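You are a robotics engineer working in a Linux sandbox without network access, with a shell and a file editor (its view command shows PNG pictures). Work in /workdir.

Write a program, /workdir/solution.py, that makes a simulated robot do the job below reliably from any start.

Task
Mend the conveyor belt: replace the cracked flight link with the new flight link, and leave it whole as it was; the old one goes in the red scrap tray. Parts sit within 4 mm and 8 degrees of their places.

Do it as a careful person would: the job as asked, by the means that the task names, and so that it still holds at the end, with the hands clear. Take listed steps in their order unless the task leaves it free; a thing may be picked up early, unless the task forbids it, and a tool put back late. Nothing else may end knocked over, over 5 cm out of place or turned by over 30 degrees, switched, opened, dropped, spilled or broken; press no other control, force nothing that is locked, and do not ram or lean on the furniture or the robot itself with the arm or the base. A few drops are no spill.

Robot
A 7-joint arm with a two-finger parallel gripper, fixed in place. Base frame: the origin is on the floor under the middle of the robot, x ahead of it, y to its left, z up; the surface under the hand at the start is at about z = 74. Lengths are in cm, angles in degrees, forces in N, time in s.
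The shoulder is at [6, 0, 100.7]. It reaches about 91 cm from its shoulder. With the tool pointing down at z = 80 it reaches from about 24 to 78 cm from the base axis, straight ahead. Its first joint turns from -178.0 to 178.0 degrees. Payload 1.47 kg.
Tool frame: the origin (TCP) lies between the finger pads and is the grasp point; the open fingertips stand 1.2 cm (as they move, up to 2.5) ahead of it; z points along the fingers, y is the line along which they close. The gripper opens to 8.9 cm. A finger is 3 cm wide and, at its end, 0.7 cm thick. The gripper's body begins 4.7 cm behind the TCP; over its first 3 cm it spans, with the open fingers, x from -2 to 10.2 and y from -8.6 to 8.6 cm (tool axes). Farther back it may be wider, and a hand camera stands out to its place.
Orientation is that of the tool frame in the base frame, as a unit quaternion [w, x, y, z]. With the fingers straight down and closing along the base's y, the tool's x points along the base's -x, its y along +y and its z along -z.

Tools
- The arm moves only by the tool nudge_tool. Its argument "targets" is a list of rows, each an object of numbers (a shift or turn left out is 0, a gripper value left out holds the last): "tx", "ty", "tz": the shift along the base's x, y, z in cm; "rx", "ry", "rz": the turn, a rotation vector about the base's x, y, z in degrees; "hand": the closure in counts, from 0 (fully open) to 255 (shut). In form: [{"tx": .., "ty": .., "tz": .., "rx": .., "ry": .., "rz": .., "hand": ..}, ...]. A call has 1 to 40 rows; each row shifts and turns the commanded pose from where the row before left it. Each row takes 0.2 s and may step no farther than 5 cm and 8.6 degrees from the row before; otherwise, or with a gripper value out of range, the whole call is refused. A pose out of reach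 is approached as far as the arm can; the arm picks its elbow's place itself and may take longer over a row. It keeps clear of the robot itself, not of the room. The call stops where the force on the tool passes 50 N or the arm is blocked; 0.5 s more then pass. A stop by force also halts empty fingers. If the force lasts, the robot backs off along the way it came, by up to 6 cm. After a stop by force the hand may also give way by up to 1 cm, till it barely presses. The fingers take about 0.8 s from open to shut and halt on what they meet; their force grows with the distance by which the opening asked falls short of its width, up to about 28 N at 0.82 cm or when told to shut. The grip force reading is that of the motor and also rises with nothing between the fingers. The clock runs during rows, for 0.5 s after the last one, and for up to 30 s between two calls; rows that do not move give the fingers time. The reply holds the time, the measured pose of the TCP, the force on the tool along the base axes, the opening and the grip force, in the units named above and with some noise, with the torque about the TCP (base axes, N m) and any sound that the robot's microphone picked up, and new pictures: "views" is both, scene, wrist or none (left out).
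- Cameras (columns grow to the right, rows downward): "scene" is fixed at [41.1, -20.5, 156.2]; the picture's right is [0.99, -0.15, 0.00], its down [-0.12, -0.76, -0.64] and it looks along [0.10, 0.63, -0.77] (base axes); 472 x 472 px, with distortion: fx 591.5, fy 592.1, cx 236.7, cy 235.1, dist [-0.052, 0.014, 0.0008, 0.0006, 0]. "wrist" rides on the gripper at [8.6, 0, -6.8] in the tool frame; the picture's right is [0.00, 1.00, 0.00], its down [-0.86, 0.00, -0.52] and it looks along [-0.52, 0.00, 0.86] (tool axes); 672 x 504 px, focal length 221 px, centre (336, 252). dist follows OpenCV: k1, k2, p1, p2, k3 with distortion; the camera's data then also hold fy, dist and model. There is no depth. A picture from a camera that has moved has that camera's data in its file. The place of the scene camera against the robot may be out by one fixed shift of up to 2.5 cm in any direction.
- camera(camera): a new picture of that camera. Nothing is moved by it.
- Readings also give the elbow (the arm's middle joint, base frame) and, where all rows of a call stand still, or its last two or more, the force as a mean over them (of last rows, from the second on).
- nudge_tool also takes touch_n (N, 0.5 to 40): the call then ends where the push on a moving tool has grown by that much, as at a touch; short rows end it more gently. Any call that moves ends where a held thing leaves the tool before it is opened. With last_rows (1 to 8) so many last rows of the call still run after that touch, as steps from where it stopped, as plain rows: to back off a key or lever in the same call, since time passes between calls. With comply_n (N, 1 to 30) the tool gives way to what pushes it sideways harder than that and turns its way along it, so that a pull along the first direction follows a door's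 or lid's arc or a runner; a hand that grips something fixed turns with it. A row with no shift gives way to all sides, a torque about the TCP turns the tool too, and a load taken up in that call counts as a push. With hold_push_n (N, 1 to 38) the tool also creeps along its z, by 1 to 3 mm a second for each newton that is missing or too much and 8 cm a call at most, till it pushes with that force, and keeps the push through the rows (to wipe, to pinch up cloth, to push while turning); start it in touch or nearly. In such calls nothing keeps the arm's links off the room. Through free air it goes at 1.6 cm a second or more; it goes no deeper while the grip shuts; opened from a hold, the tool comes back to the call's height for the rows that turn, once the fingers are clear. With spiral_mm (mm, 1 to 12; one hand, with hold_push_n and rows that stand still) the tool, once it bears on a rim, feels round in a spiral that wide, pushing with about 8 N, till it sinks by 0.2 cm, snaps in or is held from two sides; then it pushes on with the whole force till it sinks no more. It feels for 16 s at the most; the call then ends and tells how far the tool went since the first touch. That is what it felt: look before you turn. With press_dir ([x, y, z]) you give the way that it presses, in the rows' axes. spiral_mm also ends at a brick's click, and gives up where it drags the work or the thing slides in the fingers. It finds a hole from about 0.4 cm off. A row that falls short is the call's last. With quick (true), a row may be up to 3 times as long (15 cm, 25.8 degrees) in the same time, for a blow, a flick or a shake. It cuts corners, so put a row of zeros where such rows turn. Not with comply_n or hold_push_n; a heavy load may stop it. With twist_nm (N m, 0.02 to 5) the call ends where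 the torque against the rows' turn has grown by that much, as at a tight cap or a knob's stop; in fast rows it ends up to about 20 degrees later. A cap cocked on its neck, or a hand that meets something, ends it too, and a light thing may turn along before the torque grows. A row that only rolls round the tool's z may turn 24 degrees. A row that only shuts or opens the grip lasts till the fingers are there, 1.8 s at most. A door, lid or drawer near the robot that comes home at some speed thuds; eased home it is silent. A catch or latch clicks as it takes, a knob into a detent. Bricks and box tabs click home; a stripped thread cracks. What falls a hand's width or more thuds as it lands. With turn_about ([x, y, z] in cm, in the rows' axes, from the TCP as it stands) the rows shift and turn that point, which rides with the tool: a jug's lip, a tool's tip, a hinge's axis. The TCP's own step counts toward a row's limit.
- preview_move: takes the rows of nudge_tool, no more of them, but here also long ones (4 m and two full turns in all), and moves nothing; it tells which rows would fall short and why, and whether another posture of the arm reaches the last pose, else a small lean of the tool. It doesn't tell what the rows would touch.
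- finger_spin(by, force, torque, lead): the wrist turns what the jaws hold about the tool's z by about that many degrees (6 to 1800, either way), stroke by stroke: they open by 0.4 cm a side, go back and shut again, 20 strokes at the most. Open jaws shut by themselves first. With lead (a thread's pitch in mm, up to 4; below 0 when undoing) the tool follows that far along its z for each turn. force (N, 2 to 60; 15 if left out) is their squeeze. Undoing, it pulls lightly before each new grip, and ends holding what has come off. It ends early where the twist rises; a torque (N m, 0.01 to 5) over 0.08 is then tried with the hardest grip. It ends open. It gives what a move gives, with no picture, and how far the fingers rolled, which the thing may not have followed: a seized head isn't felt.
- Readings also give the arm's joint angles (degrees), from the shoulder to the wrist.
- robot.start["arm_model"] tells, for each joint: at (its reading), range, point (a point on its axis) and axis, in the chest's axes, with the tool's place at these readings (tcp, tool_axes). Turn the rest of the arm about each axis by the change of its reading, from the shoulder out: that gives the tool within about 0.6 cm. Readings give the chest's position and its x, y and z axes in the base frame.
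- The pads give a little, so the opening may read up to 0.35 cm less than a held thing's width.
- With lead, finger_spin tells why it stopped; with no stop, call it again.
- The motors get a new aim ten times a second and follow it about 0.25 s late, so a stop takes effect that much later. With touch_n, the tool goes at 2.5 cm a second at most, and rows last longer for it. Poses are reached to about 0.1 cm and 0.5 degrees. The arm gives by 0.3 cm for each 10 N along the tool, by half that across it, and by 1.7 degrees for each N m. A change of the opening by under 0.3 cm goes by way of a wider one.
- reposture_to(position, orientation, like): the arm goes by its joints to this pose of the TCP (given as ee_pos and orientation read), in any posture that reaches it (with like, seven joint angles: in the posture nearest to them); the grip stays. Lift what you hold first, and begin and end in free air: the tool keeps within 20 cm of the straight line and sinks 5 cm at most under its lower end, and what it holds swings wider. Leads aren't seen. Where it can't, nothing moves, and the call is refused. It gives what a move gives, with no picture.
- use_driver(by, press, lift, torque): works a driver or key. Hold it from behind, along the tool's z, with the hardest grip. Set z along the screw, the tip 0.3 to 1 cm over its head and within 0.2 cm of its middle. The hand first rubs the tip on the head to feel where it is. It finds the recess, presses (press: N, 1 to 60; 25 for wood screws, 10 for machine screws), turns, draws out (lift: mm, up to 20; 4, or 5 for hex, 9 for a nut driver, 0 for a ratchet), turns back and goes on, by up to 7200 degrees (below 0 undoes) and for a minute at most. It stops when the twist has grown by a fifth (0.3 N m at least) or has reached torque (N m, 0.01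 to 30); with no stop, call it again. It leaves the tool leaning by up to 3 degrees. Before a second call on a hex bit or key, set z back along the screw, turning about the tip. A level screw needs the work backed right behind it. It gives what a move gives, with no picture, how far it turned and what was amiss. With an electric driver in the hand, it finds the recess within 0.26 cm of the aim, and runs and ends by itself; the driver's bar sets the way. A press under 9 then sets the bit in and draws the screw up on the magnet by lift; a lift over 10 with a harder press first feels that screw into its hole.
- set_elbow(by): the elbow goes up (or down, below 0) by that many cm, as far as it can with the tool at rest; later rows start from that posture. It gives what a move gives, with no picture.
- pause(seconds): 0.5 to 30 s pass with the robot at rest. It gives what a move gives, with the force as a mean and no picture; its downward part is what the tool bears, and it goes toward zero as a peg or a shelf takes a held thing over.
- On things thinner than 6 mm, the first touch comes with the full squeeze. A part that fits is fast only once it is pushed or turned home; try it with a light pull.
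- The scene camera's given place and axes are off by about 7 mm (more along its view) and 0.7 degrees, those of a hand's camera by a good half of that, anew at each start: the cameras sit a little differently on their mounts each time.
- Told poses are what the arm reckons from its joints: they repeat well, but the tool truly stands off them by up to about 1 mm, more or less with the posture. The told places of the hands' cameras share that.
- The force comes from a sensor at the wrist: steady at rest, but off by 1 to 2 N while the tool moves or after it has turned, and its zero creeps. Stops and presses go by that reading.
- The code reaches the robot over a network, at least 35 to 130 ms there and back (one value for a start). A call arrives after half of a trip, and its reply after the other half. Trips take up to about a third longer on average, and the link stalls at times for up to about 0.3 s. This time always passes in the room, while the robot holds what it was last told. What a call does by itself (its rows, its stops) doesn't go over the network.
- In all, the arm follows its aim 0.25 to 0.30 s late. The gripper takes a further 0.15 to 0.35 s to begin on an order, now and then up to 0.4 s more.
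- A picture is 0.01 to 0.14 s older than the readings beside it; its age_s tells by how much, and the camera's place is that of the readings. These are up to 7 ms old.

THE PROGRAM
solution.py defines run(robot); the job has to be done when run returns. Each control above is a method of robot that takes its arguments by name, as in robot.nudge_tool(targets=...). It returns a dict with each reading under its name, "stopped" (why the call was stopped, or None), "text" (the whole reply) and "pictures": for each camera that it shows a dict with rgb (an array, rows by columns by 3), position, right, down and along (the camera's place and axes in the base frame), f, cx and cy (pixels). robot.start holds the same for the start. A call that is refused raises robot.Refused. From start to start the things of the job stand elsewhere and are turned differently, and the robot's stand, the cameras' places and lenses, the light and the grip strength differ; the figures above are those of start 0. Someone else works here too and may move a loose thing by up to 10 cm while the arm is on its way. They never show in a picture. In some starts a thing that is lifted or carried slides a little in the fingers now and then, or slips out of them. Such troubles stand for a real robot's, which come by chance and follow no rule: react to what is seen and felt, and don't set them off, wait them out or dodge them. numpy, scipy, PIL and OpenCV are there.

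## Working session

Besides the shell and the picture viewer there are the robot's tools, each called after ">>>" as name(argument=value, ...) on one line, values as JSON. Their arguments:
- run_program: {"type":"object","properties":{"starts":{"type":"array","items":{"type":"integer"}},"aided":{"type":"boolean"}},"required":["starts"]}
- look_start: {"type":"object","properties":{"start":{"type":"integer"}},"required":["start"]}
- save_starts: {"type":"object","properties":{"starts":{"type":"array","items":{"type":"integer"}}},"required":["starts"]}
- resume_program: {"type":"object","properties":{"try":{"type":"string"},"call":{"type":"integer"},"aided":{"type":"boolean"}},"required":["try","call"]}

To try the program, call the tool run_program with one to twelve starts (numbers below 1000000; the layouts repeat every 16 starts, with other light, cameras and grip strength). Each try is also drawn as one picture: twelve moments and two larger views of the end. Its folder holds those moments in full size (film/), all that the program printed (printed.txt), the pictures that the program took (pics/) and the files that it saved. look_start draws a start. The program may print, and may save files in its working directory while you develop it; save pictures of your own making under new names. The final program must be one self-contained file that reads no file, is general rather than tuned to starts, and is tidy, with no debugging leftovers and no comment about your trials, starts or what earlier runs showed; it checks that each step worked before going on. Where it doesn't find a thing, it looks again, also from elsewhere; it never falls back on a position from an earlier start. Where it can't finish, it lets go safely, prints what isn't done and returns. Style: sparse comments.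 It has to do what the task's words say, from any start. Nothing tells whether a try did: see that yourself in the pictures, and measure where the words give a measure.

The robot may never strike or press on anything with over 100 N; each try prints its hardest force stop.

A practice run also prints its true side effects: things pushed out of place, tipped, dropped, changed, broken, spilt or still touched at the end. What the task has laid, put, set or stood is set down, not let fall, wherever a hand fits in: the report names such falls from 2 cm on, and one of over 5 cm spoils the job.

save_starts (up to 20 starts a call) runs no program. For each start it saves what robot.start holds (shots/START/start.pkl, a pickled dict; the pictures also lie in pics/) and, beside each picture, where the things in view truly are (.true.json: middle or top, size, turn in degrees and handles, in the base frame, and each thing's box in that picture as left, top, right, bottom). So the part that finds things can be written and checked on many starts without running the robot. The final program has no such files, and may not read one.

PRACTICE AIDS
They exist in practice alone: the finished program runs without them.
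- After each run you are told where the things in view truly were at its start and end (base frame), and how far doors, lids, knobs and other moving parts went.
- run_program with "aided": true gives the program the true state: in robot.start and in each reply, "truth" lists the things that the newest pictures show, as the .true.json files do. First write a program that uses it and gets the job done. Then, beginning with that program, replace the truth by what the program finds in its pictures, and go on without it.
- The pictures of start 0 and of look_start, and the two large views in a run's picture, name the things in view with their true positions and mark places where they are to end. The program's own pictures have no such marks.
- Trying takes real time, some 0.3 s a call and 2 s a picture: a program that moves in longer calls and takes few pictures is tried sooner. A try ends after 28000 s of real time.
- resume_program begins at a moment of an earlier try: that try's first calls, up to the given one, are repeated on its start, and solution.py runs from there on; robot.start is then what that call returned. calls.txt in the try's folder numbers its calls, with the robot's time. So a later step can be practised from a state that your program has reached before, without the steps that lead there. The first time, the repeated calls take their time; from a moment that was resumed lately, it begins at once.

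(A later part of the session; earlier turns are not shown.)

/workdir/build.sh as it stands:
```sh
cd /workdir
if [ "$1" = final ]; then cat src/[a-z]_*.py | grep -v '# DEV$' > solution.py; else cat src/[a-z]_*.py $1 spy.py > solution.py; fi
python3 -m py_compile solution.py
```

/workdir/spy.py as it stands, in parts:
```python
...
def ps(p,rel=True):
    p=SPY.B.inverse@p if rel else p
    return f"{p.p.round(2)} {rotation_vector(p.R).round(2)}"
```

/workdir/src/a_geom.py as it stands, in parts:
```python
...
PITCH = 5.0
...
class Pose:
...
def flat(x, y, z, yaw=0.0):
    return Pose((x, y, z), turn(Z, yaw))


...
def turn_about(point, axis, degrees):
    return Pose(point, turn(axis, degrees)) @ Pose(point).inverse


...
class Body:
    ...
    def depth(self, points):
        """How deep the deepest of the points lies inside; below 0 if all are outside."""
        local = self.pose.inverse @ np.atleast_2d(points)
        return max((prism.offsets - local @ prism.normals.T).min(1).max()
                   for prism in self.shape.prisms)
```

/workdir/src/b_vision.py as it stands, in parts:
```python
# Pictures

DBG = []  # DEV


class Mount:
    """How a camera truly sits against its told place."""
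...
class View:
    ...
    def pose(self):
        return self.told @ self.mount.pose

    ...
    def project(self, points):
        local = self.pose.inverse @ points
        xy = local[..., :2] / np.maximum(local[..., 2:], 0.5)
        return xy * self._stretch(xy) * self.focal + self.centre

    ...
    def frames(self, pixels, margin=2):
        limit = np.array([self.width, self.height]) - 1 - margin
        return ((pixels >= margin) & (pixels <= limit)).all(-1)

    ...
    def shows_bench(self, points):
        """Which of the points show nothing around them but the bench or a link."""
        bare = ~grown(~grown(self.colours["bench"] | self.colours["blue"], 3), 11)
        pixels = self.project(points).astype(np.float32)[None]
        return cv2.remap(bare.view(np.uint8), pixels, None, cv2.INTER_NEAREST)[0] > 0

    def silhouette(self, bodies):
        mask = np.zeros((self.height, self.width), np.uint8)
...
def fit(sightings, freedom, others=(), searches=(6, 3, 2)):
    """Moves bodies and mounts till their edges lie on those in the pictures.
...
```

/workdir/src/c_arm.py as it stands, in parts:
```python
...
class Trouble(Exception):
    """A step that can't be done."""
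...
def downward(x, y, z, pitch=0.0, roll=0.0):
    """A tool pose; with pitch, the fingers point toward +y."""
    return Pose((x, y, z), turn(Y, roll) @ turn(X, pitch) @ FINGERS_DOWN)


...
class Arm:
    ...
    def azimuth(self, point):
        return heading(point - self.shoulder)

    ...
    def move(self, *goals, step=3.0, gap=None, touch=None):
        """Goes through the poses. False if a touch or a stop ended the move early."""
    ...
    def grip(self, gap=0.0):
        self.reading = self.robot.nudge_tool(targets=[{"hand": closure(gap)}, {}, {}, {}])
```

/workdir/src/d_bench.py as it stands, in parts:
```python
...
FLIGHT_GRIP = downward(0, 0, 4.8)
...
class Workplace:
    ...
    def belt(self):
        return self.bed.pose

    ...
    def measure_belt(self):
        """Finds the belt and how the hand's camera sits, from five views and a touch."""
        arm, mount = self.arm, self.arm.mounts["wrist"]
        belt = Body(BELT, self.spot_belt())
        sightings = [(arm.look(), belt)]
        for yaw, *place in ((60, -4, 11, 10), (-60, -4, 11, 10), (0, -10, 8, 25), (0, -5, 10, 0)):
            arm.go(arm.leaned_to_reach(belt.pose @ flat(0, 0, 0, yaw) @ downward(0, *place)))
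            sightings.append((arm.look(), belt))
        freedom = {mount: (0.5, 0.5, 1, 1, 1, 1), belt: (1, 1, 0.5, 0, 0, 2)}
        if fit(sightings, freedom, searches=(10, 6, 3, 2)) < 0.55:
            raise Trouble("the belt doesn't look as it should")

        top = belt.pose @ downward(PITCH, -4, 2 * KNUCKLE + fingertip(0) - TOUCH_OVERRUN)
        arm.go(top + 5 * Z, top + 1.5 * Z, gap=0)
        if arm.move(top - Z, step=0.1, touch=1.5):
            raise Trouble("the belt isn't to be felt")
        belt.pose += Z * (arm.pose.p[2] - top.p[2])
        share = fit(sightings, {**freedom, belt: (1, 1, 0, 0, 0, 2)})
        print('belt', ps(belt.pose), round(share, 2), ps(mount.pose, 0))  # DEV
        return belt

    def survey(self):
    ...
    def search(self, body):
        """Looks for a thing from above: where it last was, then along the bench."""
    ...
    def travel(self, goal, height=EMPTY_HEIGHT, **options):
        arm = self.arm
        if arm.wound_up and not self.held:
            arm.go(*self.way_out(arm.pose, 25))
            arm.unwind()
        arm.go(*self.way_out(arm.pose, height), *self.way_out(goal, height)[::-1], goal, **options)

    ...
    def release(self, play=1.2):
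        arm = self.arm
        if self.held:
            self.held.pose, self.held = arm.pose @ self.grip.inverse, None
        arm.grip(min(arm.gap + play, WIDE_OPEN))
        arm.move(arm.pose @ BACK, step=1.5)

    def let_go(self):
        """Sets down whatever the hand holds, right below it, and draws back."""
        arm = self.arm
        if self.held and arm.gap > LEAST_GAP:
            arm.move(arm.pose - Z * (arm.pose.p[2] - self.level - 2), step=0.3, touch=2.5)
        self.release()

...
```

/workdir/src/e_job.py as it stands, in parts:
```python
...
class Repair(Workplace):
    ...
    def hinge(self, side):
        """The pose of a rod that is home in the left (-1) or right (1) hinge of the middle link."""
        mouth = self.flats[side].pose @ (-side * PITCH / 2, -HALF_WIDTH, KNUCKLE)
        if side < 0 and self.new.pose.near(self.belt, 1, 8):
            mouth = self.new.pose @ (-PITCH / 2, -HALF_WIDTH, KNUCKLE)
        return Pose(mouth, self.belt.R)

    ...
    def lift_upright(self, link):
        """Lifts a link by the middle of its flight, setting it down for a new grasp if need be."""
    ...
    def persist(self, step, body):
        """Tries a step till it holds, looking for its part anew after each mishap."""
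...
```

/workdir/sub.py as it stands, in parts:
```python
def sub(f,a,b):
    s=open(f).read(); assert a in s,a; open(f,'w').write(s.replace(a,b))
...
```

```bash
cd /workdir && cat src/e_job.py; cat spy.py; cat sum.sh c.sh sub.py
```

```text
# The job

TRIES = 5
# Where to feel for a hole that isn't met at once: sideways and upward.
PROBES = ((0, 0), (0, 0.3), (0, -0.3), (0.3, 0), (-0.3, 0), (0, 0.6))
WIGGLES = ((-0.2, 0), (0.2, 0), (0, 0.15), (0, -0.1), (-0.4, 0), (0.4, 0))


class Repair(Workplace):
    def measure_links(self, *more):
        """Looks at the links on the bed, which shift a little as they are worked on."""
        self.travel(self.belt @ downward(0, -4, 9), gap=WIDE_OPEN)
        view, bodies = self.look(), [*self.flats.values(), *more]
        share = fit([(view, body) for body in bodies],
                    {body: (0.3, 0.3, 0, 0, 0, 2) for body in bodies}, self.others(), (8, 4, 2))
        print('links', round(share, 2), *[np.r_[(self.belt.inverse @ b.pose).p[:2], (self.belt.inverse @ b.pose).yaw].round(2) for b in bodies])  # DEV
        if share < 0.6:
            raise Trouble("the links don't lie as they should")
        return view

    def hinge(self, side):
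        """The pose of a rod that is home in the left (-1) or right (1) hinge of the middle link."""
        mouth = self.flats[side].pose @ (-side * PITCH / 2, -HALF_WIDTH, KNUCKLE)
        if side < 0 and self.new.pose.near(self.belt, 1, 8):
            mouth = self.new.pose @ (-PITCH / 2, -HALF_WIDTH, KNUCKLE)
        return Pose(mouth, self.belt.R)

    def stickout(self, side):
        """How far a rod stands out of its hinge, or None if it isn't in there."""
        rod = self.rods[side]
        pose = self.arm.pose @ self.grip.inverse if rod is self.held else rod.pose
        x, y, z = self.hinge(side).inverse @ pose.p
        in_line = np.hypot(x, z) < 0.6 - 0.08 * y and pose.R[:, 1] @ self.belt.R[:, 1] > 0.98
        return -y if in_line and -SHAFT_LENGTH < y < 1 else None

    def settle(self, body):
        super().settle(body)
        for side in (-1, 1):
            stickout = self.stickout(side) if body is self.rods[side] else None
            if stickout is not None and stickout < 5:
                body.pose = self.hinge(side) @ flat(0, -max(stickout, 0), ROD_Z - KNUCKLE)

    def groove(self, side):
        return self.rest.pose @ flat(side * GROOVE_X, -4.9, GROOVE_Z + SHAFT_RADIUS)

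    def parked(self, side):
        return self.rods[side].pose.near(self.groove(side), 1.2, 5)

    def lay_on_rest(self, side):
        arm, rod = self.arm, self.rods[side]
        self.approach(self.rest, lambda: self.groove(side) @ self.grip + 2.6 * Z, height=ROD_CARRY)
        seen = self.seen_grip()
        if not seen.near(self.grip, 0.8, 8):
            self.grip = seen
        goal = self.groove(side) @ self.grip
        arm.move(goal + 2.3 * Z, goal, step=0.3, touch=3)
        if arm.gap < LEAST_GAP:
            raise Trouble("the hinge rod has slipped out")
        self.release()
        rod.pose = self.groove(side)
        if not (self.track(rod) and self.parked(side)):
            raise Trouble("the hinge rod doesn't lie on the rest")

    def park_rod(self, side):
        arm, out = self.arm, -self.belt.R[:, 1]
        self.take(self.rods[side])
        start, stickout = arm.pose, self.stickout(side)
        if stickout is None:
            arm.go(start + Z * max(3, self.level + 9 - start.p[2]), step=1)
        elif not arm.move(start + (SHAFT_LENGTH + 2.6 - stickout) * out, step=0.5, touch=15):
            self.release()
            raise Trouble("the hinge rod didn't come out")
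        self.lay_on_rest(side)

    def lift_link(self, link):
        self.take(link)
        self.arm.go(self.arm.pose + 2.8 * Z, step=0.5, touch=20)
        self.grip = self.seen_grip()

    def lift_upright(self, link):
        """Lifts a link by the middle of its flight, setting it down for a new grasp if need be."""
        for _ in range(3):
            self.lift_link(link)
            if self.grip.near(FLIGHT_GRIP, 1.2, 4):
                return
            self.stand_afresh()
        raise Trouble(f"the {link.name} can't be taken upright")

    def scrapped(self):
        x, y, z = (self.tray.pose.inverse @ self.old.corners).T
        return abs(x).max() < 6.5 and abs(y).max() < 9.4 and z.min() < 1.2

    def scrap_link(self):
        def goal():
            sideways, _, fingers = self.grip.R.T
            hanging = Pose(R=turn(Z, 180 * (sideways[1] < 0))
                           @ turn(Y, heading((-fingers[2], fingers[0]))))
            corners = hanging @ OLD_LINK.corners
            foot = np.r_[(corners.min(0) + corners.max(0))[:2] / 2, corners[:, 2].min()]
            laid = self.tray.pose @ (hanging - foot + (-0.7, -0.7, TRAY_FLOOR))
            return arm.leaned_to_reach(laid @ self.grip)

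        arm = self.arm
        if self.scrapped():
            return
        self.lift_link(self.old)
        arm.go(arm.pose + Z * max(0, self.level + LINK_CARRY - self.old.corners[:, 2].min()))
        self.approach(self.tray, lambda: goal() + 4.8 * Z, height=0)
        self.grip = self.seen_grip()
        arm.move(goal() + 4.3 * Z, goal() - 0.6 * Z, step=0.3, touch=2)
        self.release()
        if not self.track(self.old):
            self.search(self.old)
        if not self.scrapped():
            raise Trouble("the cracked link doesn't lie in the tray")

    def lower_link(self, seat):
        """Lowers the held link between its neighbours. True if it gets down to the bed."""
        def height():
            return (arm.pose @ self.grip.inverse).p[2] - seat.p[2]

        arm, goal = self.arm, seat @ self.grip
        arm.go(goal + 3.2 * Z, goal + 3.2 * Z, goal + 2.5 * Z, step=0.5)
        arm.move(goal + 2.4 * Z, goal - 0.3 * Z, step=0.15, touch=2.5)
        print('PECK', ps(seat.inverse @ arm.pose @ self.grip.inverse, 0))  # DEV
        if height() > 0.3:
            self.grip = self.seen_grip()
        if height() > 0.3:
            # Knuckle rests on knuckle: rub round under a light push till they mesh.
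            circle = [(0, 0), (0.05, 0.3), (0.15, 0), (0, -0.3), (-0.15, 0), (0, 0)]
            arm.go(*(seat @ flat(x, y, height() - 0.2) @ self.grip for x, y in circle), step=0.08)
            arm.move(seat @ self.grip - 0.3 * Z, step=0.15, touch=5)
            print('RUB', ps(seat.inverse @ arm.pose @ self.grip.inverse, 0))  # DEV
        return height() <= 0.3

    def seat_link(self):
        arm = self.arm
        if self.new.pose.near(self.belt, 0.35, 3):
            return
        if np.linalg.norm(self.new.pose.p - self.belt.p) < 16:
            self.lift_link(self.new)
            self.stand_afresh()
        self.measure_links()
        left, right = (self.flats[side].pose @ (-side * PITCH / 2 * X) for side in (-1, 1))
        seat = flat(*(left + right) / 2, self.belt.yaw)
        self.lift_upright(self.new)
        for shift in (-0.04, 0.06, -0.14):
            self.travel(seat @ self.grip + (LINK_CARRY - BED_HEIGHT) * Z,
                        height=LINK_CARRY + self.grip.p[2])
            self.grip = self.seen_grip()
            if self.grip.near(FLIGHT_GRIP, 2, 8) and self.lower_link(seat @ flat(0, shift, 0)):
                break
        else:
            self.stand_afresh()
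            raise Trouble("the new link doesn't go between its neighbours")
        self.release()
        self.new.pose = seat
        self.check_link()

    def check_link(self):
        view = self.measure_links(self.new)
        if not (self.adopt(self.new, [self.new.pose], [view], (0.1, 0.1, 0, 0, 0, 1), 0.45)
                and self.new.pose.near(self.belt, 0.4, 3)):
            raise Trouble("the new link doesn't lie in its place")

    def enter_hinge(self, side):
        """Brings the tip of the held rod into the hinge. True if it went in."""
        def at(x, back, z):
            return self.hinge(side) @ flat(x, -SHAFT_LENGTH - back, z) @ self.grip

        arm = self.arm
        self.travel(at(0, 2.7, 2), height=ROD_CARRY)
        seen = self.seen_grip()
        if not seen.near(self.grip, 0.8, 8):
            return False
        self.grip += Y * min(0, seen.p[1] - self.grip.p[1])
        # Dabbing the tip on the rim of the bed lifts a drooping rod back to level.
        dab = [(0.35, z) for z in (2, 2, -0.75, -0.75, -0.75, 0)] + [(1.3, 0)]
        arm.go(*(at(0, back, z) for back, z in dab), step=0.35)
        seen = self.seen_grip()
        if not seen.near(self.grip, 0.8, 5):
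            return False
        self.grip += X * seen.p[0]
        for x, z in PROBES:
            arm.go(at(x, 1.3, z), at(x, 0.7, z), step=0.3)
            if arm.move(at(x, 0.5, z), at(x, -1.3, z), step=0.3, touch=3.5):
                return True
            print('PROBE', x, z, self.stickout(side))  # DEV
        arm.go(at(0, 2.7, 0), step=0.5)
        return False

    def push_home(self, side):
        """Pushes the held rod through the knuckles, easing it round where it catches."""
        def depth():
            if arm.gap < LEAST_GAP:
                raise Trouble("the hinge rod has slipped out")
            return (hinge.inverse @ arm.pose @ self.grip.inverse).p[1]

        def push(x, y, z):
            return arm.move(hinge @ flat(x, min(y, 0.2), z) @ self.grip, step=0.35, touch=7)

        arm, hinge = self.arm, self.hinge(side)
        for _ in range(5):
            if push(0, 0.2, 0) or depth() > -0.2:
                return
            caught = depth()
            print('CAUGHT', caught)  # DEV
            for x, z in WIGGLES:
                arm.go(hinge @ flat(x, caught - 0.6, z) @ self.grip, step=0.3)
                if push(x, caught + 1, z):
                    break
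            else:
                return

    def thread_rod(self, side):
        arm, rod = self.arm, self.rods[side]
        if self.stickout(side) is None and not self.parked(side):
            self.park_rod(side)
        self.take(rod)
        if self.stickout(side) is None and not self.enter_hinge(side):
            self.lay_on_rest(side)
            raise Trouble("the hinge rod didn't find its hole")
        self.push_home(side)
        if (self.stickout(side) or 0) > SHAFT_LENGTH / 2:
            arm.go(self.hinge(side) @ flat(0, -SHAFT_LENGTH - 2.7, 0) @ self.grip, step=0.5)
            self.lay_on_rest(side)
            self.check_link()
            raise Trouble("the hinge rod sticks")
        self.release()
        self.check_link()
        if not self.adopt(rod, [rod.pose], [self.look()], (0.1, 1, 0, 0, 0, 0.5), 0.45):
            raise Trouble("the head of the hinge rod isn't to be seen")
        print('HOME', self.stickout(side))  # DEV
        if not rod.pose.near(self.hinge(side), 0.25, 4):
            raise Trouble("the hinge rod isn't home")

    def persist(self, step, body):
        """Tries a step till it holds, looking for its part anew after each mishap."""
        for attempt in range(TRIES):
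            try:
                if attempt and body:
                    self.search(body)
                return step()
            except (Trouble, self.arm.robot.Refused) as trouble:
                print('MISHAP', trouble)  # DEV
                self.let_go()
                if attempt == TRIES - 1:
                    raise


def run(robot):
    job = Repair(robot)
    steps = [
        ("find the belt and its parts", job.survey, None),
        ("draw the left hinge rod", lambda: job.park_rod(-1), job.rods[-1]),
        ("draw the right hinge rod", lambda: job.park_rod(1), job.rods[1]),
        ("put the cracked link in the scrap tray", job.scrap_link, job.old),
        ("set the new link in the belt", job.seat_link, job.new),
        ("push the right hinge rod home", lambda: job.thread_rod(1), job.rods[1]),
        ("push the left hinge rod home", lambda: job.thread_rod(-1), job.rods[-1]),
    ]
    try:
        while steps:
            print('STEP', steps[0][0])  # DEV
            job.persist(*steps[0][1:])
            del steps[0]
        print("The belt is mended.")
    except (Trouble, robot.Refused) as trouble:
        print(f"Stopped: {trouble}. Not done: {'; '.join(name for name, *_ in steps)}.")
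    job.arm.move(job.arm.pose + 8 * Z)
import pickle as _pk, time as _tm
SLIP,MAXSLIP,SEED,WHICH=globals().get("CFG",(0,0,0,(0,9)))
class Spy:
    def __init__(s,r):
        s.r=r; s.start=r.start; s.Refused=r.Refused; s.n=0; s.last=r.start; s.f=open('log.pkl','wb'); s.k=0
        s.B=Pose(R=turn(Z,-45)); s.save(r.start); s.changes(r.start)
    def save(s,o):
        for c,p in (o.get('pictures') or {}).items():
            _pk.dump(dict(call=s.n,cam=c,pic=p,ee_pos=s.last['ee_pos'],orientation=s.last['orientation'],finger_gap=s.last['finger_gap'],truth=o.get('truth')),s.f); s.f.flush(); s.k+=1
    seen=[]; hand=0; rng=None; slips=0
    def slip(s,kw):
        rows=kw['targets']; was=s.hand; s.hand=rows[0].get('hand',s.hand)
        if not SLIP or was!=255 or s.hand!=255 or s.last['finger_gap']<.4 or s.slips>=MAXSLIP: return
        if not WHICH[0]<s.last['finger_gap']<WHICH[1]: return
        if s.rng is None: s.rng=np.random.default_rng(int(np.asarray(s.start['pictures']['scene']['rgb']).sum())+SEED)
        d=np.linalg.norm([[r.get(k,0) for k in ('tx','ty','tz')] for r in rows],axis=1)
        if s.rng.random()>SLIP*d.sum()/25: return
        k=int(s.rng.choice(len(rows),p=d/d.sum())); k=max(0,k-2); s.slips+=1
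        rows=[dict(r) for r in rows[:k+6]]; rows[k]['hand']=closure(s.last['finger_gap']+.5)
        s.r.nudge_tool(**{**kw,'targets':rows}); s.n+=1
        o=s.r.nudge_tool(targets=[{'hand':255},{},{}]); o['stopped']='the held thing left the tool' if o['finger_gap']<.3 else None
        print('INJECT',k,len(d),o['finger_gap']); return o
    def changes(s,o):
        out=[]
        for t in o.get('truth') or []:
            if 'centre' not in t: continue
            key=(t['name'],t['centre'],t['yaw'],t['tilt'])
            if key not in s.seen:
                s.seen.append(key); out.append(f"{t['name'][:5]}{(s.B.inverse@t['centre']).round(2).tolist()}y{t['yaw']+45:.0f}t{t['tilt']}")
        return ' '.join(out) if s.n>10 else ''
    def __getattr__(s,name):
        def call(**kw):
            o=s.slip(kw) if name=='nudge_tool' else None
            if o is None: o=getattr(s.r,name)(**kw)
            s.n+=1
            if 'ee_pos' in o: s.last=o
            s.save(o)
            if name=='camera':
                print(f'  #{s.n} pic {s.k-1}',kw['camera'],s.changes(o))
            else:
                ex={k:v for k,v in o.items() if k not in('stopped','text','t','ee_pos','orientation','wrist_force','ft_torque','finger_gap','grasp_force','joint angles','elbow',"joints allow a turn about the tool's z of",'chest position','chest axes','truth','pictures','mean force') and not k.startswith('stopped in')}
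                print(f"  #{s.n} t{o['t']}",(s.B.inverse@o['ee_pos']).round(2).tolist(),'F',(np.array(o['wrist_force'])@s.B.R).round(1).tolist(),'g',o['finger_gap'],'J',[round(j) for j in o['joint angles']],(o['stopped'] or '')[:60],ex or '')
            return o
        return call
_run=run
def run(robot):
    global SPY
    np.set_printoptions(suppress=True,precision=2,linewidth=200)
    SPY=Spy(robot)
    try: _run(SPY)
    finally: print(' '*2500)
def ps(p,rel=True):
    p=SPY.B.inverse@p if rel else p
    return f"{p.p.round(2)} {rotation_vector(p.R).round(2)}"
# usage: sum.sh 012 [regex]
for r in /workdir/runs/$1_*; do echo "== $(basename $r)"; grep -E "${2:-MISHAP|PROBE|RUB|spot|INJECT}|mended|Stopped|Error" $r/printed.txt | sed -E 's/ +/ /g' | cut -c1-130; done
sed -E 's/ J \[[^]]*\]//; s/flat \[[^ ]* [^ ]* [^ ]*//g; s/stopped in row ([0-9]+): the force.*/TOUCH\1/; s/ +/ /g; s/\), \(.*\)\]/)]/' | cut -c1-${1:-150}
def sub(f,a,b):
    s=open(f).read(); assert a in s,a; open(f,'w').write(s.replace(a,b))
A,B,C,D,J=('/workdir/src/'+n+'.py' for n in ('a_geom','b_vision','c_arm','d_bench','e_job'))
```

```bash
cd /workdir && cp -r src src_017 && python3 - <<'EOF'
from sub import *
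sub(B,'''# Pictures

DBG = []  # DEV


class Mount''','''# Pictures

class Mount''')
s=open('spy.py').read()
open('spy.py','w').write('DBG=[]\n'+s)
sub(B,'''        pixels = self.project(points).astype(np.float32)[None]
        return cv2.remap(bare.view(np.uint8), pixels, None, cv2.INTER_NEAREST)[0] > 0
''','''        pixels = self.project(points)
        columns, rows = pixels.clip(0, (self.width - 1, self.height - 1)).round().astype(int).T
        return self.frames(pixels, 0) & bare[rows, columns]
''')
sub(A,'''.min(1).max()
                   for prism''','''.min(1).max(initial=-np.inf)
                   for prism''')
sub(D,'''        share = fit(sightings, {**freedom, belt: (1, 1, 0, 0, 0, 2)})
        print('belt', ps(belt.pose), round(share, 2), ps(mount.pose, 0))  # DEV''','''        fit(sightings, {**freedom, belt: (1, 1, 0, 0, 0, 2)})
        print('belt', ps(belt.pose), ps(mount.pose, 0))  # DEV''')
sub(J,'''                print('MISHAP', trouble)  # DEV
''','''                print(f"Mishap: {trouble}.")
''')
sub(J,'''            raise Trouble("the hinge rod sticks")
        self.release()
''','''            raise Trouble("the hinge rod sticks")
        strayed = (self.belt.inverse @ self.hinge(side).p)[0] - side * PITCH / 2
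        if abs(strayed) > 0.15:
            print('STRAYED', strayed)  # DEV
            arm.move(arm.pose - strayed * self.belt.R[:, 0], step=0.1, touch=7)
        self.release()
''')
EOF
sed -i 's/MISHAP/Mishap|STRAYED|CAUGHT/' sum.sh
cat > tip.py <<'EOF'
def run(robot):
    job=Repair(robot); arm=job.arm
    job.survey()
    job.lift_upright(job.new)
    rng=np.random.default_rng(int(np.asarray(robot.start['pictures']['scene']['rgb']).sum()))
    yaw=rng.uniform(-60,60); roll=rng.choice([-1,1])*95
    p=job.belt@(-29,-6,9)
    base=arm.azimuth(p)
    goal=flat(*p,base+yaw+(180 if roll>0 else 0))@downward(0,0,0,0,roll)
    print('TIP',yaw,roll,goal.R[:,2])
    job.travel(flat(*p,base+yaw+(180 if roll>0 else 0))@downward(0,0,10),height=16)
    arm.move(flat(*p,base+yaw+(180 if roll>0 else 0))@downward(0,0,10,0,roll/2),goal+10*Z)
    arm.move(goal-3*Z,touch=4,step=.5)
    arm.grip(3); job.held=None
    job.new.pose=flat(*p[:2],job.level)
    arm.move(arm.pose+12*Z)
    arm.move(flat(*p,base+yaw+(180 if roll>0 else 0))@downward(0,0,12))
    job.search(job.new)
    print('FOUND',ps(job.new.pose),job.new.pose.tilt)
    try:
        job.persist(lambda:job.lift_upright(job.new),job.new)
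        print('mended UPRIGHT')
    except Trouble as t: print('Stopped',t)
    job.let_go()
EOF
./build.sh tip.py
```

```text
(no output)
```

>>> run_program(starts=[0,2,3,6,8], aided=true)

```text
start 0: the program ran to its end; ended at 101 s after 44 calls; force stops 0; side effects: none; picture: runs/018_start0/film.png
truly, at the start (base frame, cm): flat belt link middle [43.1, 50.2, 77.9], turned -45.0 degrees; flat belt link middle [46.7, 46.7, 77.9], turned -45.0 degrees; flat belt link middle [53.7, 39.6, 77.9], turned -45.0 degrees; flat belt link middle [57.3, 36.1, 77.9], turned -45.0 degrees; new flight link middle [27.2, 66.7, 76.7], turned -89.0 degrees; white hinge rod middle [44.1, 47.7, 77.8], turned -45.0 degrees; white hinge rod middle [47.7, 44.2, 77.8], turned -45.0 degrees; white hinge rod middle [51.2, 40.6, 77.8], turned -45.0 degrees; white hinge rod middle [54.7, 37.1, 77.8], turned -45.0 degrees; cracked flight link middle [50.2, 43.2, 79.7], turned -45.0 degrees; scrap tray top [67.2, 19.1, 74.4], turned -45.0 degrees; rod rest middle [26.9, 43.9, 75.1], turned -45.0 degrees
truly, at the end (base frame, cm): flat belt link middle [43.1, 50.2, 77.9], turned -45.0 degrees; flat belt link middle [46.7, 46.7, 77.9], turned -45.0 degrees; flat belt link middle [53.7, 39.6, 77.9], turned -45.0 degrees; flat belt link middle [57.3, 36.1, 77.9], turned -45.0 degrees; new flight link middle [24.7, 61.7, 76.7], turned -39.0 degrees; white hinge rod middle [44.1, 47.7, 77.8], turned -45.0 degrees; white hinge rod middle [47.7, 44.2, 77.8], turned -45.0 degrees; white hinge rod middle [51.2, 40.6, 77.8], turned -45.0 degrees; white hinge rod middle [54.7, 37.1, 77.8], turned -45.0 degrees; cracked flight link middle [50.2, 43.2, 79.7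], turned -45.0 degrees; scrap tray top [67.2, 19.1, 74.4], turned -45.0 degrees; rod rest middle [26.9, 43.9, 75.1], turned -45.0 degrees; belt leaflet middle [65.9, 55.5, 87.3], turned -47.0 degrees

start 2: the program ran to its end; ended at 113 s after 55 calls; force stops 0; side effects: none; picture: runs/018_start2/film.png
truly, at the start (base frame, cm): flat belt link middle [43.1, 50.2, 77.9], turned -45.0 degrees; flat belt link middle [46.7, 46.7, 77.9], turned -45.0 degrees; flat belt link middle [53.7, 39.6, 77.9], turned -45.0 degrees; flat belt link middle [57.3, 36.1, 77.9], turned -45.0 degrees; new flight link middle [35.9, 64.5, 76.7], turned 11.0 degrees; white hinge rod middle [44.1, 47.7, 77.8], turned -45.0 degrees; white hinge rod middle [47.7, 44.2, 77.8], turned -45.0 degrees; white hinge rod middle [51.2, 40.6, 77.8], turned -45.0 degrees; white hinge rod middle [54.7, 37.1, 77.8], turned -45.0 degrees; cracked flight link middle [50.2, 43.2, 79.7], turned -45.0 degrees; scrap tray top [67.2, 19.1, 74.4], turned -45.0 degrees; red scrap tray middle [67.2, 19.1, 76.0], turned -45.0 degrees
truly, at the end (base frame, cm): flat belt link middle [43.1, 50.2, 77.9], turned -45.0 degrees; flat belt link middle [46.7, 46.7, 77.9], turned -45.0 degrees; flat belt link middle [53.7, 39.6, 77.9], turned -45.0 degrees; flat belt link middle [57.3, 36.1, 77.9], turned -45.0 degrees; new flight link middle [27.8, 60.7, 76.7], turned 25.0 degrees; white hinge rod middle [44.1, 47.7, 77.8], turned -45.0 degrees; white hinge rod middle [47.7, 44.2, 77.8], turned -45.0 degrees; white hinge rod middle [51.2, 40.6, 77.8], turned -45.0 degrees; cracked flight link middle [50.2, 43.2, 79.7], turned -45.0 degrees; rod rest middle [26.9, 43.9, 75.1],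 turned -45.0 degrees

start 3: the program ran to its end; ended at 117 s after 55 calls; force stops 0; side effects: none; picture: runs/018_start3/film.png
truly, at the start (base frame, cm): flat belt link middle [50.2, 50.2, 77.9], turned -45.0 degrees; flat belt link middle [53.7, 46.7, 77.9], turned -45.0 degrees; flat belt link middle [60.8, 39.6, 77.9], turned -45.0 degrees; flat belt link middle [64.3, 36.1, 77.9], turned -45.0 degrees; new flight link middle [40.5, 67.8, 76.7], turned -171.0 degrees; white hinge rod middle [51.2, 47.7, 77.8], turned -45.0 degrees; white hinge rod middle [54.7, 44.2, 77.8], turned -45.0 degrees; white hinge rod middle [58.3, 40.6, 77.8], turned -45.0 degrees; white hinge rod middle [61.8, 37.1, 77.8], turned -45.0 degrees; cracked flight link middle [57.3, 43.2, 79.7], turned -45.0 degrees; scrap tray top [74.2, 19.1, 74.4], turned -45.0 degrees; rod rest middle [33.9, 43.9, 75.1], turned -45.0 degrees; red scrap tray middle [74.2, 19.1, 76.0], turned -45.0 degrees
truly, at the end (base frame, cm): flat belt link middle [50.2, 50.2, 77.9], turned -45.0 degrees; flat belt link middle [53.7, 46.7, 77.9], turned -45.0 degrees; flat belt link middle [60.8, 39.6, 77.9], turned -45.0 degrees; flat belt link middle [64.3, 36.1, 77.9], turned -45.0 degrees; new flight link middle [35.5, 60.1, 76.7], turned 0.0 degrees; white hinge rod middle [51.2, 47.7, 77.8], turned -45.0 degrees; white hinge rod middle [54.7, 44.2, 77.8], turned -45.0 degrees; white hinge rod middle [58.3, 40.6, 77.8], turned -45.0 degrees; white hinge rod middle [61.8, 37.1, 77.8], turned -45.0 degrees; cracked flight link middle [57.3, 43.2, 79.7], turned -45.0 degrees; rod rest middle [33.9, 43.9, 75.1], turned -45.0 degrees

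start 6: the program ran to its end; ended at 104 s after 44 calls; force stops 0; side effects: none; picture: runs/018_start6/film.png
truly, at the start (base frame, cm): flat belt link middle [32.5, 46.7, 77.9], turned -45.0 degrees; flat belt link middle [36.0, 43.1, 77.9], turned -45.0 degrees; flat belt link middle [43.1, 36.1, 77.9], turned -45.0 degrees; flat belt link middle [46.7, 32.5, 77.9], turned -45.0 degrees; new flight link middle [14.2, 59.4, 76.7], turned -174.0 degrees; white hinge rod middle [33.5, 44.2, 77.8], turned -45.0 degrees; white hinge rod middle [37.1, 40.6, 77.8], turned -45.0 degrees; white hinge rod middle [40.6, 37.1, 77.8], turned -45.0 degrees; white hinge rod middle [44.1, 33.5, 77.8], turned -45.0 degrees; cracked flight link middle [39.6, 39.6, 79.7], turned -45.0 degrees; scrap tray top [56.6, 15.6, 74.4], turned -45.0 degrees; rod rest middle [16.2, 40.3, 75.1], turned -45.0 degrees
truly, at the end (base frame, cm): flat belt link middle [32.5, 46.7, 77.9], turned -45.0 degrees; flat belt link middle [36.0, 43.1, 77.9], turned -45.0 degrees; flat belt link middle [43.1, 36.1, 77.9], turned -45.0 degrees; flat belt link middle [46.7, 32.5, 77.9], turned -45.0 degrees; new flight link middle [16.5, 55.1, 76.7], turned 21.0 degrees; white hinge rod middle [33.5, 44.2, 77.8], turned -45.0 degrees; white hinge rod middle [37.1, 40.6, 77.8], turned -45.0 degrees; white hinge rod middle [40.6, 37.1, 77.8], turned -45.0 degrees; white hinge rod middle [44.1, 33.5, 77.8], turned -45.0 degrees; cracked flight link middle [39.6, 39.6, 79.7], turned -45.0 degrees; scrap tray top [56.6, 15.6, 74.4], turned -45.0 degrees; rod rest middle [16.2, 40.3, 75.1], turned -45.0 degrees; belt leaflet middle [49.6, 61.3, 87.3], turned -33.0 degrees

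start 8: the program ran to its end; ended at 99 s after 44 calls; force stops 0; side effects: none; picture: runs/018_start8/film.png
truly, at the start (base frame, cm): flat belt link middle [46.7, 39.6, 77.9], turned -45.0 degrees; flat belt link middle [50.2, 36.1, 77.9], turned -45.0 degrees; flat belt link middle [57.3, 29.0, 77.9], turned -45.0 degrees; flat belt link middle [60.8, 25.5, 77.9], turned -45.0 degrees; new flight link middle [37.1, 57.0, 76.7], turned -105.0 degrees; white hinge rod middle [47.7, 37.1, 77.8], turned -45.0 degrees; white hinge rod middle [51.2, 33.6, 77.8], turned -45.0 degrees; white hinge rod middle [54.7, 30.0, 77.8], turned -45.0 degrees; white hinge rod middle [58.3, 26.5, 77.8], turned -45.0 degrees; cracked flight link middle [53.7, 32.5, 79.7], turned -45.0 degrees; scrap tray top [70.7, 8.5, 74.4], turned -45.0 degrees; rod rest middle [30.4, 33.2, 75.1], turned -45.0 degrees
truly, at the end (base frame, cm): flat belt link middle [50.2, 36.1, 77.9], turned -45.0 degrees; flat belt link middle [57.3, 29.0, 77.9], turned -45.0 degrees; flat belt link middle [60.8, 25.5, 77.9], turned -45.0 degrees; new flight link middle [29.3, 50.2, 76.7], turned -99.0 degrees; white hinge rod middle [58.3, 26.5, 77.8], turned -45.0 degrees; cracked flight link middle [53.7, 32.5, 79.7], turned -45.0 degrees; scrap tray top [70.7, 8.5, 74.4], turned -45.0 degrees; rod rest middle [30.4, 33.2, 75.1], turned -45.0 degrees
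```

```bash
cd /workdir && ./sum.sh 018 'Mishap|TIP|FOUND|grasp|spot|held'; sed -n '/TIP/,/FOUND/p' runs/018_start0/printed.txt | ./c.sh 200
```

```text
== 018_start0
grasp new link [0. 0. 4.8] [0. 0. 0.] 0 0
held [-0.05 0.03 4.77] [ 0.41 -0.23 0.49]
TIP 47.164191358128406 95 [-0.48 0.87 0.09]
FOUND [-26.09 61.05 74.03] [0. 0. 5.89] 0.0
grasp new link [0. 0. 4.8] [0. 0. 0.] 0 0
held [-0.05 -0.01 4.83] [ 0.25 -0.35 0.46]
mended UPRIGHT
== 018_start2
grasp new link [0. 0. 4.92] [ 8. 0. -0.] 4 4
held [-0.01 0.03 4.84] [ 8.14 -0.02 0.01]
spot [-19.04 65.96 74.01] [ 0. 0. 55.91]
grasp new link [0. 0. 4.8] [0. 0. 0.] 0 0
held [-0.01 0.01 4.86] [ 0.23 -0.05 -0. ]
TIP -59.7827067371384 -95 [0.97 0.21 0.09]
FOUND [-23.26 62.55 74.01] [ 0. 0. 70.66] 0.0
grasp new link [0. 0. 4.8] [0. 0. 0.] 0 0
held [-0.03 -0.02 4.85] [ 0.28 0.02 -0.01]
mended UPRIGHT
== 018_start3
grasp new link [0. 0. 5.04] [-16. 0. -0.] 8 8
held [0.02 0.08 5.02] [-15.55 0.04 0.19]
spot [-16.99 71.12 74.02] [ -0. -0. -126.58]
grasp new link [0. 0. 4.8] [0. 0. 0.] 0 0
held [0.05 0.09 4.89] [0.48 0.11 0.16]
TIP -56.47387921050934 -95 [0.98 0.16 0.09]
FOUND [-17.4 67.69 74.02] [ 0. 0. 45.75] 0.0
grasp new link [0. 0. 4.8] [0. 0. 0.] 0 0
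held [-0.05 -0.02 4.88] [0.29 0.09 0.13]
mended UPRIGHT
== 018_start6
grasp new link [0. 0. 4.8] [0. 0. 0.] 0 0
held [-0.04 0.08 4.84] [-0.28 0.17 0.27]
TIP -49.18323494481135 -95 [0.85 0.52 0.09]
FOUND [-27.32 50.68 73.97] [ 0. 0. 66.55] 0.0
grasp new link [0. 0. 4.8] [0. 0. 0.] 0 0
held [0.02 0.04 4.75] [ 0.45 -0.05 0.03]
mended UPRIGHT
== 018_start8
grasp new link [0. 0. 4.8] [0. 0. 0.] 0 0
held [-0.1 0.1 4.83] [ 0.11 -0.2 -0.04]
TIP 22.072915196216456 95 [0.05 0.99 0.09]
FOUND [-14.72 56.16 73.93] [ 0. 0. -54.03] 0.0
grasp new link [0. 0. 4.8] [0. 0. 0.] 0 0
held [-0.08 -0.02 4.87] [ 0.02 -0.53 0.03]
mended UPRIGHT
TIP 47.164191358128406 95 [-0.48 0.87 0.09]
 #23 t43.2 [-23.96, 60.13, 96.01] F [0.1, -0.3, -1.7] g 0.8 
 #24 t46.7 [-23.94, 60.24, 95.97] F [0.4, 1.8, -1.6] g 0.8 
 #25 t52.8 [-23.96, 60.17, 83.08] F [0.1, -0.4, -1.0] g 0.8 
 #26 t54.8 [-23.97, 60.16, 83.08] F [-0.1, -0.4, 0.0] g 3.04 
 #27 t56.5 [-24.0, 60.09, 95.14] F [-0.1, -0.2, 0.1] g 3.04 
 #28 t59.7 [-23.87, 60.2, 97.97] F [-0.6, -2.0, -0.1] g 3.04 
 #29 t63.4 [-35.06, 54.24, 94.04] F [-0.6, -2.1, 0.5] g 8.88 
 #30 pic 11 wrist new f[-26.16, 61.09, 76.7]y6t0
 #31 t66.0 [-24.01, 54.16, 94.01] F [-0.6, -2.3, 0.6] g 8.88 
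 #32 pic 12 wrist 
 #33 t68.7 [-12.97, 54.08, 94.03] F [-0.6, -2.3, 0.4] g 8.88 
 #34 pic 13 wrist 
adopt scrap tray [(0.95, 0.0)] [33.93 60.77 74.03] [-0. -0. -0.22]
adopt rod rest [(0.88, 0.04)] [-12.01 49.88 74.02] [ 0.01 0.08 -0.46]
adopt new link [(0.9, 0.0)] [-26.09 61.05 74.05] [-0.18 -0.08 5.89]
FOUND [-26.09 61.05 74.03] [0. 0. 5.89] 0.0
```

```bash
cd /workdir && cat > tip.py <<'EOF'
def run(robot):
    job=Repair(robot); arm=job.arm
    job.survey()
    job.lift_upright(job.new)
    rng=np.random.default_rng(int(np.asarray(robot.start['pictures']['scene']['rgb']).sum()))
    yaw=rng.uniform(-100,100); s=rng.choice([-1,1])
    p=job.belt@(-30,-1,-3)
    L=flat(*p,arm.azimuth(p)+yaw+(180 if s>0 else 0))
    print('TIP',yaw,s)
    job.travel(L@FLIGHT_GRIP+.1*Z,height=14)
    T=lambda a: L@Pose((s*np.radians(a)*.9,0,.05))@turn_about((s*2.5,0,.9),Y,s*a)
    arm.move(*(T(a)@FLIGHT_GRIP for a in range(5,46,5)))
    R=arm.pose.R; side=np.sign((T(45).R[:,0]*-s)@R[:,1])
    tool=lambda a: Pose(T(a)@(-s*.4,0,3.5)-R@(0,side*2,2.3),R)
    arm.move(tool(45),gap=4,step=.4)
    arm.move(*(tool(a) for a in range(50,100,5)),step=.4,touch=15)
    job.held=None; job.new.pose=L
    arm.move(arm.pose@Pose((0,0,-7)),step=.5)
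    arm.move(arm.pose+10*Z)
    job.search(job.new)
    print('FOUND',ps(job.new.pose),job.new.pose.tilt)
    try:
        job.persist(lambda:job.lift_upright(job.new),job.new)
        print('mended UPRIGHT')
    except Trouble as t: print('Stopped',t)
    job.let_go()
EOF
./build.sh tip.py
```

```text
(no output)
```

>>> run_program(starts=[0,6,8], aided=true)

```text
start 0: the program ran to its end; ended at 94 s after 44 calls; force stops 0; side effects: none; picture: runs/019_start0/film.png
truly, at the start (base frame, cm): flat belt link middle [43.1, 50.2, 77.9], turned -45.0 degrees; flat belt link middle [46.7, 46.7, 77.9], turned -45.0 degrees; flat belt link middle [53.7, 39.6, 77.9], turned -45.0 degrees; flat belt link middle [57.3, 36.1, 77.9], turned -45.0 degrees; new flight link middle [27.2, 66.7, 76.7], turned -89.0 degrees; white hinge rod middle [44.1, 47.7, 77.8], turned -45.0 degrees; white hinge rod middle [47.7, 44.2, 77.8], turned -45.0 degrees; white hinge rod middle [51.2, 40.6, 77.8], turned -45.0 degrees; white hinge rod middle [54.7, 37.1, 77.8], turned -45.0 degrees; cracked flight link middle [50.2, 43.2, 79.7], turned -45.0 degrees; scrap tray top [67.2, 19.1, 74.4], turned -45.0 degrees; rod rest middle [26.9, 43.9, 75.1], turned -45.0 degrees
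truly, at the end (base frame, cm): flat belt link middle [43.1, 50.2, 77.9], turned -45.0 degrees; flat belt link middle [46.7, 46.7, 77.9], turned -45.0 degrees; flat belt link middle [53.7, 39.6, 77.9], turned -45.0 degrees; flat belt link middle [57.3, 36.1, 77.9], turned -45.0 degrees; new flight link middle [32.4, 61.2, 76.7], turned -31.0 degrees; white hinge rod middle [44.1, 47.7, 77.8], turned -45.0 degrees; white hinge rod middle [47.7, 44.2, 77.8], turned -45.0 degrees; white hinge rod middle [51.2, 40.6, 77.8], turned -45.0 degrees; white hinge rod middle [54.7, 37.1, 77.8], turned -45.0 degrees; cracked flight link middle [50.2, 43.2, 79.7], turned -45.0 degrees; scrap tray top [67.2, 19.1, 74.4], turned -45.0 degrees; rod rest middle [26.9, 43.9, 75.1], turned -45.0 degrees; belt leaflet middle [65.9, 55.5, 87.3], turned -47.0 degrees

start 6: the program ran to its end; ended at 96 s after 44 calls; force stops 0; side effects: none; picture: runs/019_start6/film.png
truly, at the start (base frame, cm): flat belt link middle [32.5, 46.7, 77.9], turned -45.0 degrees; flat belt link middle [36.0, 43.1, 77.9], turned -45.0 degrees; flat belt link middle [43.1, 36.1, 77.9], turned -45.0 degrees; flat belt link middle [46.7, 32.5, 77.9], turned -45.0 degrees; new flight link middle [14.2, 59.4, 76.7], turned -174.0 degrees; white hinge rod middle [33.5, 44.2, 77.8], turned -45.0 degrees; white hinge rod middle [37.1, 40.6, 77.8], turned -45.0 degrees; white hinge rod middle [40.6, 37.1, 77.8], turned -45.0 degrees; white hinge rod middle [44.1, 33.5, 77.8], turned -45.0 degrees; cracked flight link middle [39.6, 39.6, 79.7], turned -45.0 degrees; scrap tray top [56.6, 15.6, 74.4], turned -45.0 degrees; rod rest middle [16.2, 40.3, 75.1], turned -45.0 degrees
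truly, at the end (base frame, cm): flat belt link middle [32.5, 46.7, 77.9], turned -45.0 degrees; flat belt link middle [36.0, 43.1, 77.9], turned -45.0 degrees; flat belt link middle [43.1, 36.1, 77.9], turned -45.0 degrees; flat belt link middle [46.7, 32.5, 77.9], turned -45.0 degrees; new flight link middle [15.3, 60.1, 76.7], turned -3.0 degrees; white hinge rod middle [33.5, 44.2, 77.8], turned -45.0 degrees; white hinge rod middle [37.1, 40.6, 77.8], turned -45.0 degrees; white hinge rod middle [40.6, 37.1, 77.8], turned -45.0 degrees; white hinge rod middle [44.1, 33.5, 77.8], turned -45.0 degrees; cracked flight link middle [39.6, 39.6, 79.7], turned -45.0 degrees; scrap tray top [56.6, 15.6, 74.4], turned -45.0 degrees; rod rest middle [16.2, 40.3, 75.1], turned -45.0 degrees; belt leaflet middle [49.6, 61.3, 87.3], turned -33.0 degrees

start 8: the program ran to its end; ended at 93 s after 44 calls; force stops 0; side effects: none; picture: runs/019_start8/film.png
truly, at the start (base frame, cm): flat belt link middle [46.7, 39.6, 77.9], turned -45.0 degrees; flat belt link middle [50.2, 36.1, 77.9], turned -45.0 degrees; flat belt link middle [57.3, 29.0, 77.9], turned -45.0 degrees; flat belt link middle [60.8, 25.5, 77.9], turned -45.0 degrees; new flight link middle [37.1, 57.0, 76.7], turned -105.0 degrees; white hinge rod middle [47.7, 37.1, 77.8], turned -45.0 degrees; white hinge rod middle [51.2, 33.6, 77.8], turned -45.0 degrees; white hinge rod middle [54.7, 30.0, 77.8], turned -45.0 degrees; white hinge rod middle [58.3, 26.5, 77.8], turned -45.0 degrees; cracked flight link middle [53.7, 32.5, 79.7], turned -45.0 degrees; scrap tray top [70.7, 8.5, 74.4], turned -45.0 degrees; rod rest middle [30.4, 33.2, 75.1], turned -45.0 degrees
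truly, at the end (base frame, cm): flat belt link middle [46.7, 39.6, 77.9], turned -45.0 degrees; flat belt link middle [50.2, 36.1, 77.9], turned -45.0 degrees; flat belt link middle [57.3, 29.0, 77.9], turned -45.0 degrees; flat belt link middle [60.8, 25.5, 77.9], turned -45.0 degrees; new flight link middle [33.2, 45.6, 76.7], turned -77.0 degrees; white hinge rod middle [47.7, 37.1, 77.8], turned -45.0 degrees; cracked flight link middle [53.7, 32.5, 79.7], turned -45.0 degrees; scrap tray top [70.7, 8.5, 74.4], turned -45.0 degrees; rod rest middle [30.4, 33.2, 75.1], turned -45.0 degrees; belt leaflet middle [75.0, 53.2, 87.3], turned -61.0 degrees
```

```bash
cd /workdir && ./sum.sh 019 'Mishap|TIP|FOUND|grasp|spot|held'
```

```text
== 019_start0
grasp new link [0. 0. 4.8] [0. 0. 0.] 0 0
held [-0.06 0.04 4.86] [ 0.23 -0.27 0.3 ]
TIP 78.60698559688069 1
FOUND [-20.32 66.11 74.02] [ 0. 0. 13.99] 0.0
grasp new link [0. 0. 4.8] [0. 0. 0.] 0 0
held [-0.06 -0.03 4.87] [ 0.18 -0.14 0.2 ]
mended UPRIGHT
== 019_start6
grasp new link [0. 0. 4.8] [0. 0. 0.] 0 0
held [-0.05 0.02 4.76] [ 0.54 -0.02 0.11]
TIP -81.97205824135224 -1
FOUND [-31.5 53.26 73.99] [ 0. 0. 41.81] 0.0
grasp new link [0. 0. 4.8] [0. 0. 0.] 0 0
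held [ 0. -0. 4.78] [ 0.23 -0.01 0.02]
mended UPRIGHT
== 019_start8
grasp new link [0. 0. 4.8] [0. 0. 0.] 0 0
held [-0.1 -0.01 4.78] [-0.46 -0.17 0.02]
TIP 36.788191993694085 1
FOUND [-8.8 55.75 73.93] [ 0. 0. -31.87] 0.0
grasp new link [0. 0. 4.8] [0. 0. 0.] 0 0
held [-0.1 0.16 4.8 ] [ 0.2 -0.56 0.23]
mended UPRIGHT
```

```bash
cd /workdir && sed -n '/TIP/,/FOUND/p' runs/019_start6/printed.txt | ./c.sh 200 | head -9; ls runs/019_start6/film
```

```text
TIP -81.97205824135224 -1
 #23 t45.0 [-29.97, 54.96, 78.93] F [0.3, 0.3, 0.0] g 0.79 
 #24 t47.6 [-33.07, 52.11, 79.49] F [0.0, -0.4, -0.5] g 0.79 
 #25 t49.4 [-34.46, 51.02, 78.97] F [0.2, -0.2, 1.2] g 4.03 
 #26 t54.0 [-37.55, 48.23, 78.19] F [-0.4, -1.2, 7.1] g 4.12 
 #27 t57.6 [-41.04, 44.94, 82.73] F [-0.2, 0.2, 0.0] g 4.03 
 #28 t59.3 [-41.0, 44.97, 92.75] F [0.0, 0.0, 0.1] g 4.03 
 #29 t64.3 [-40.93, 44.02, 94.01] F [0.1, 0.5, 0.3] g 8.88 
 #30 pic 11 wrist new f[-31.54, 53.32, 76.7]y42t0
00_0s.png
01_1s.png
02_13s.png
03_19s.png
04_30s.png
05_45s.png
06_54s.png
07_64s.png
08_69s.png
09_81s.png
10_93s.png
11_96s.png
```

View /workdir/runs/019_start6/film.png

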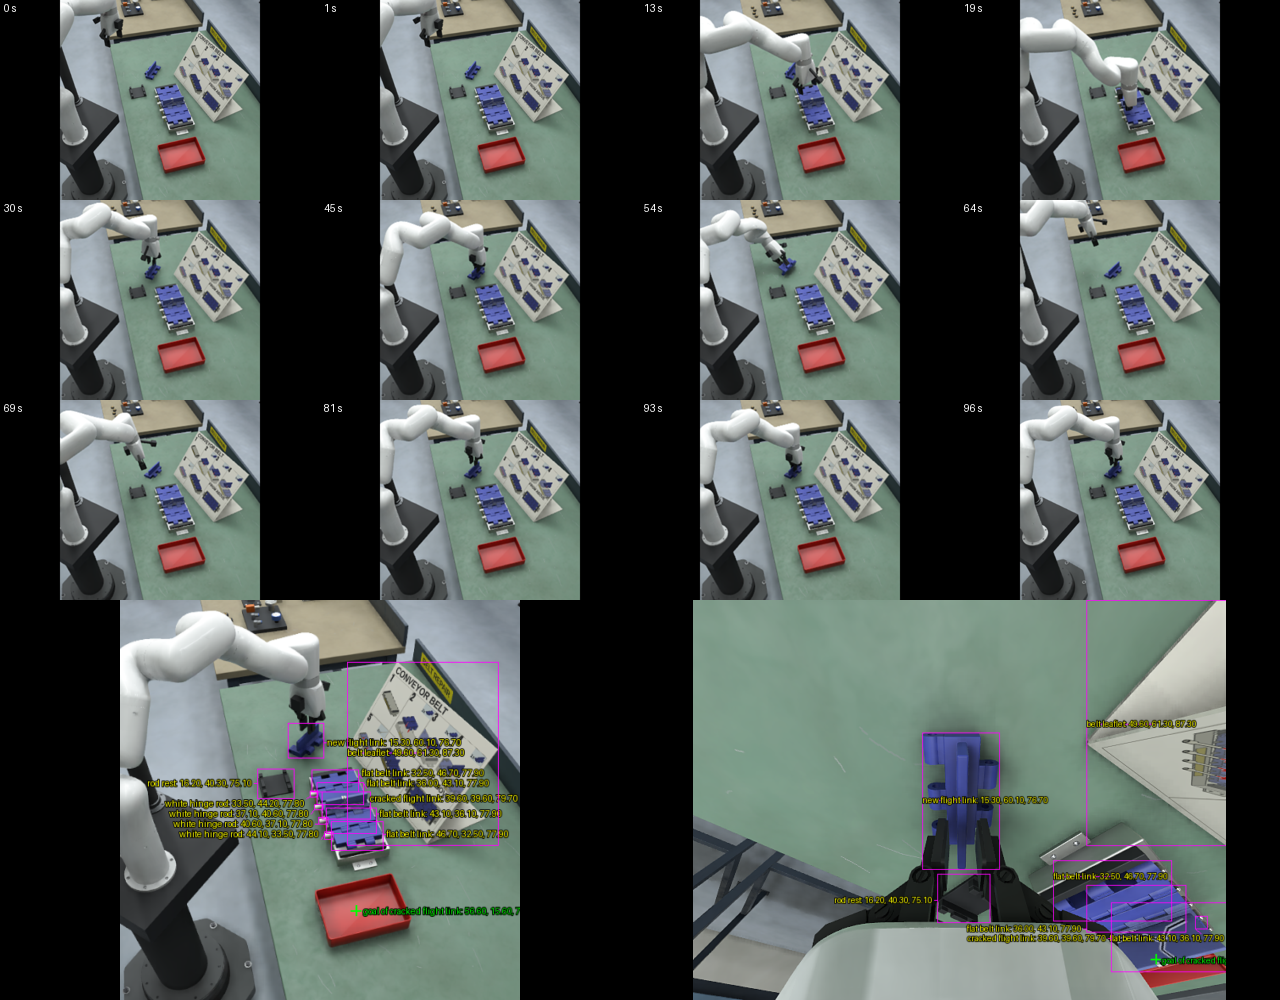

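```bash
cd /workdir && ./build.sh
```

```text
(no output)
```

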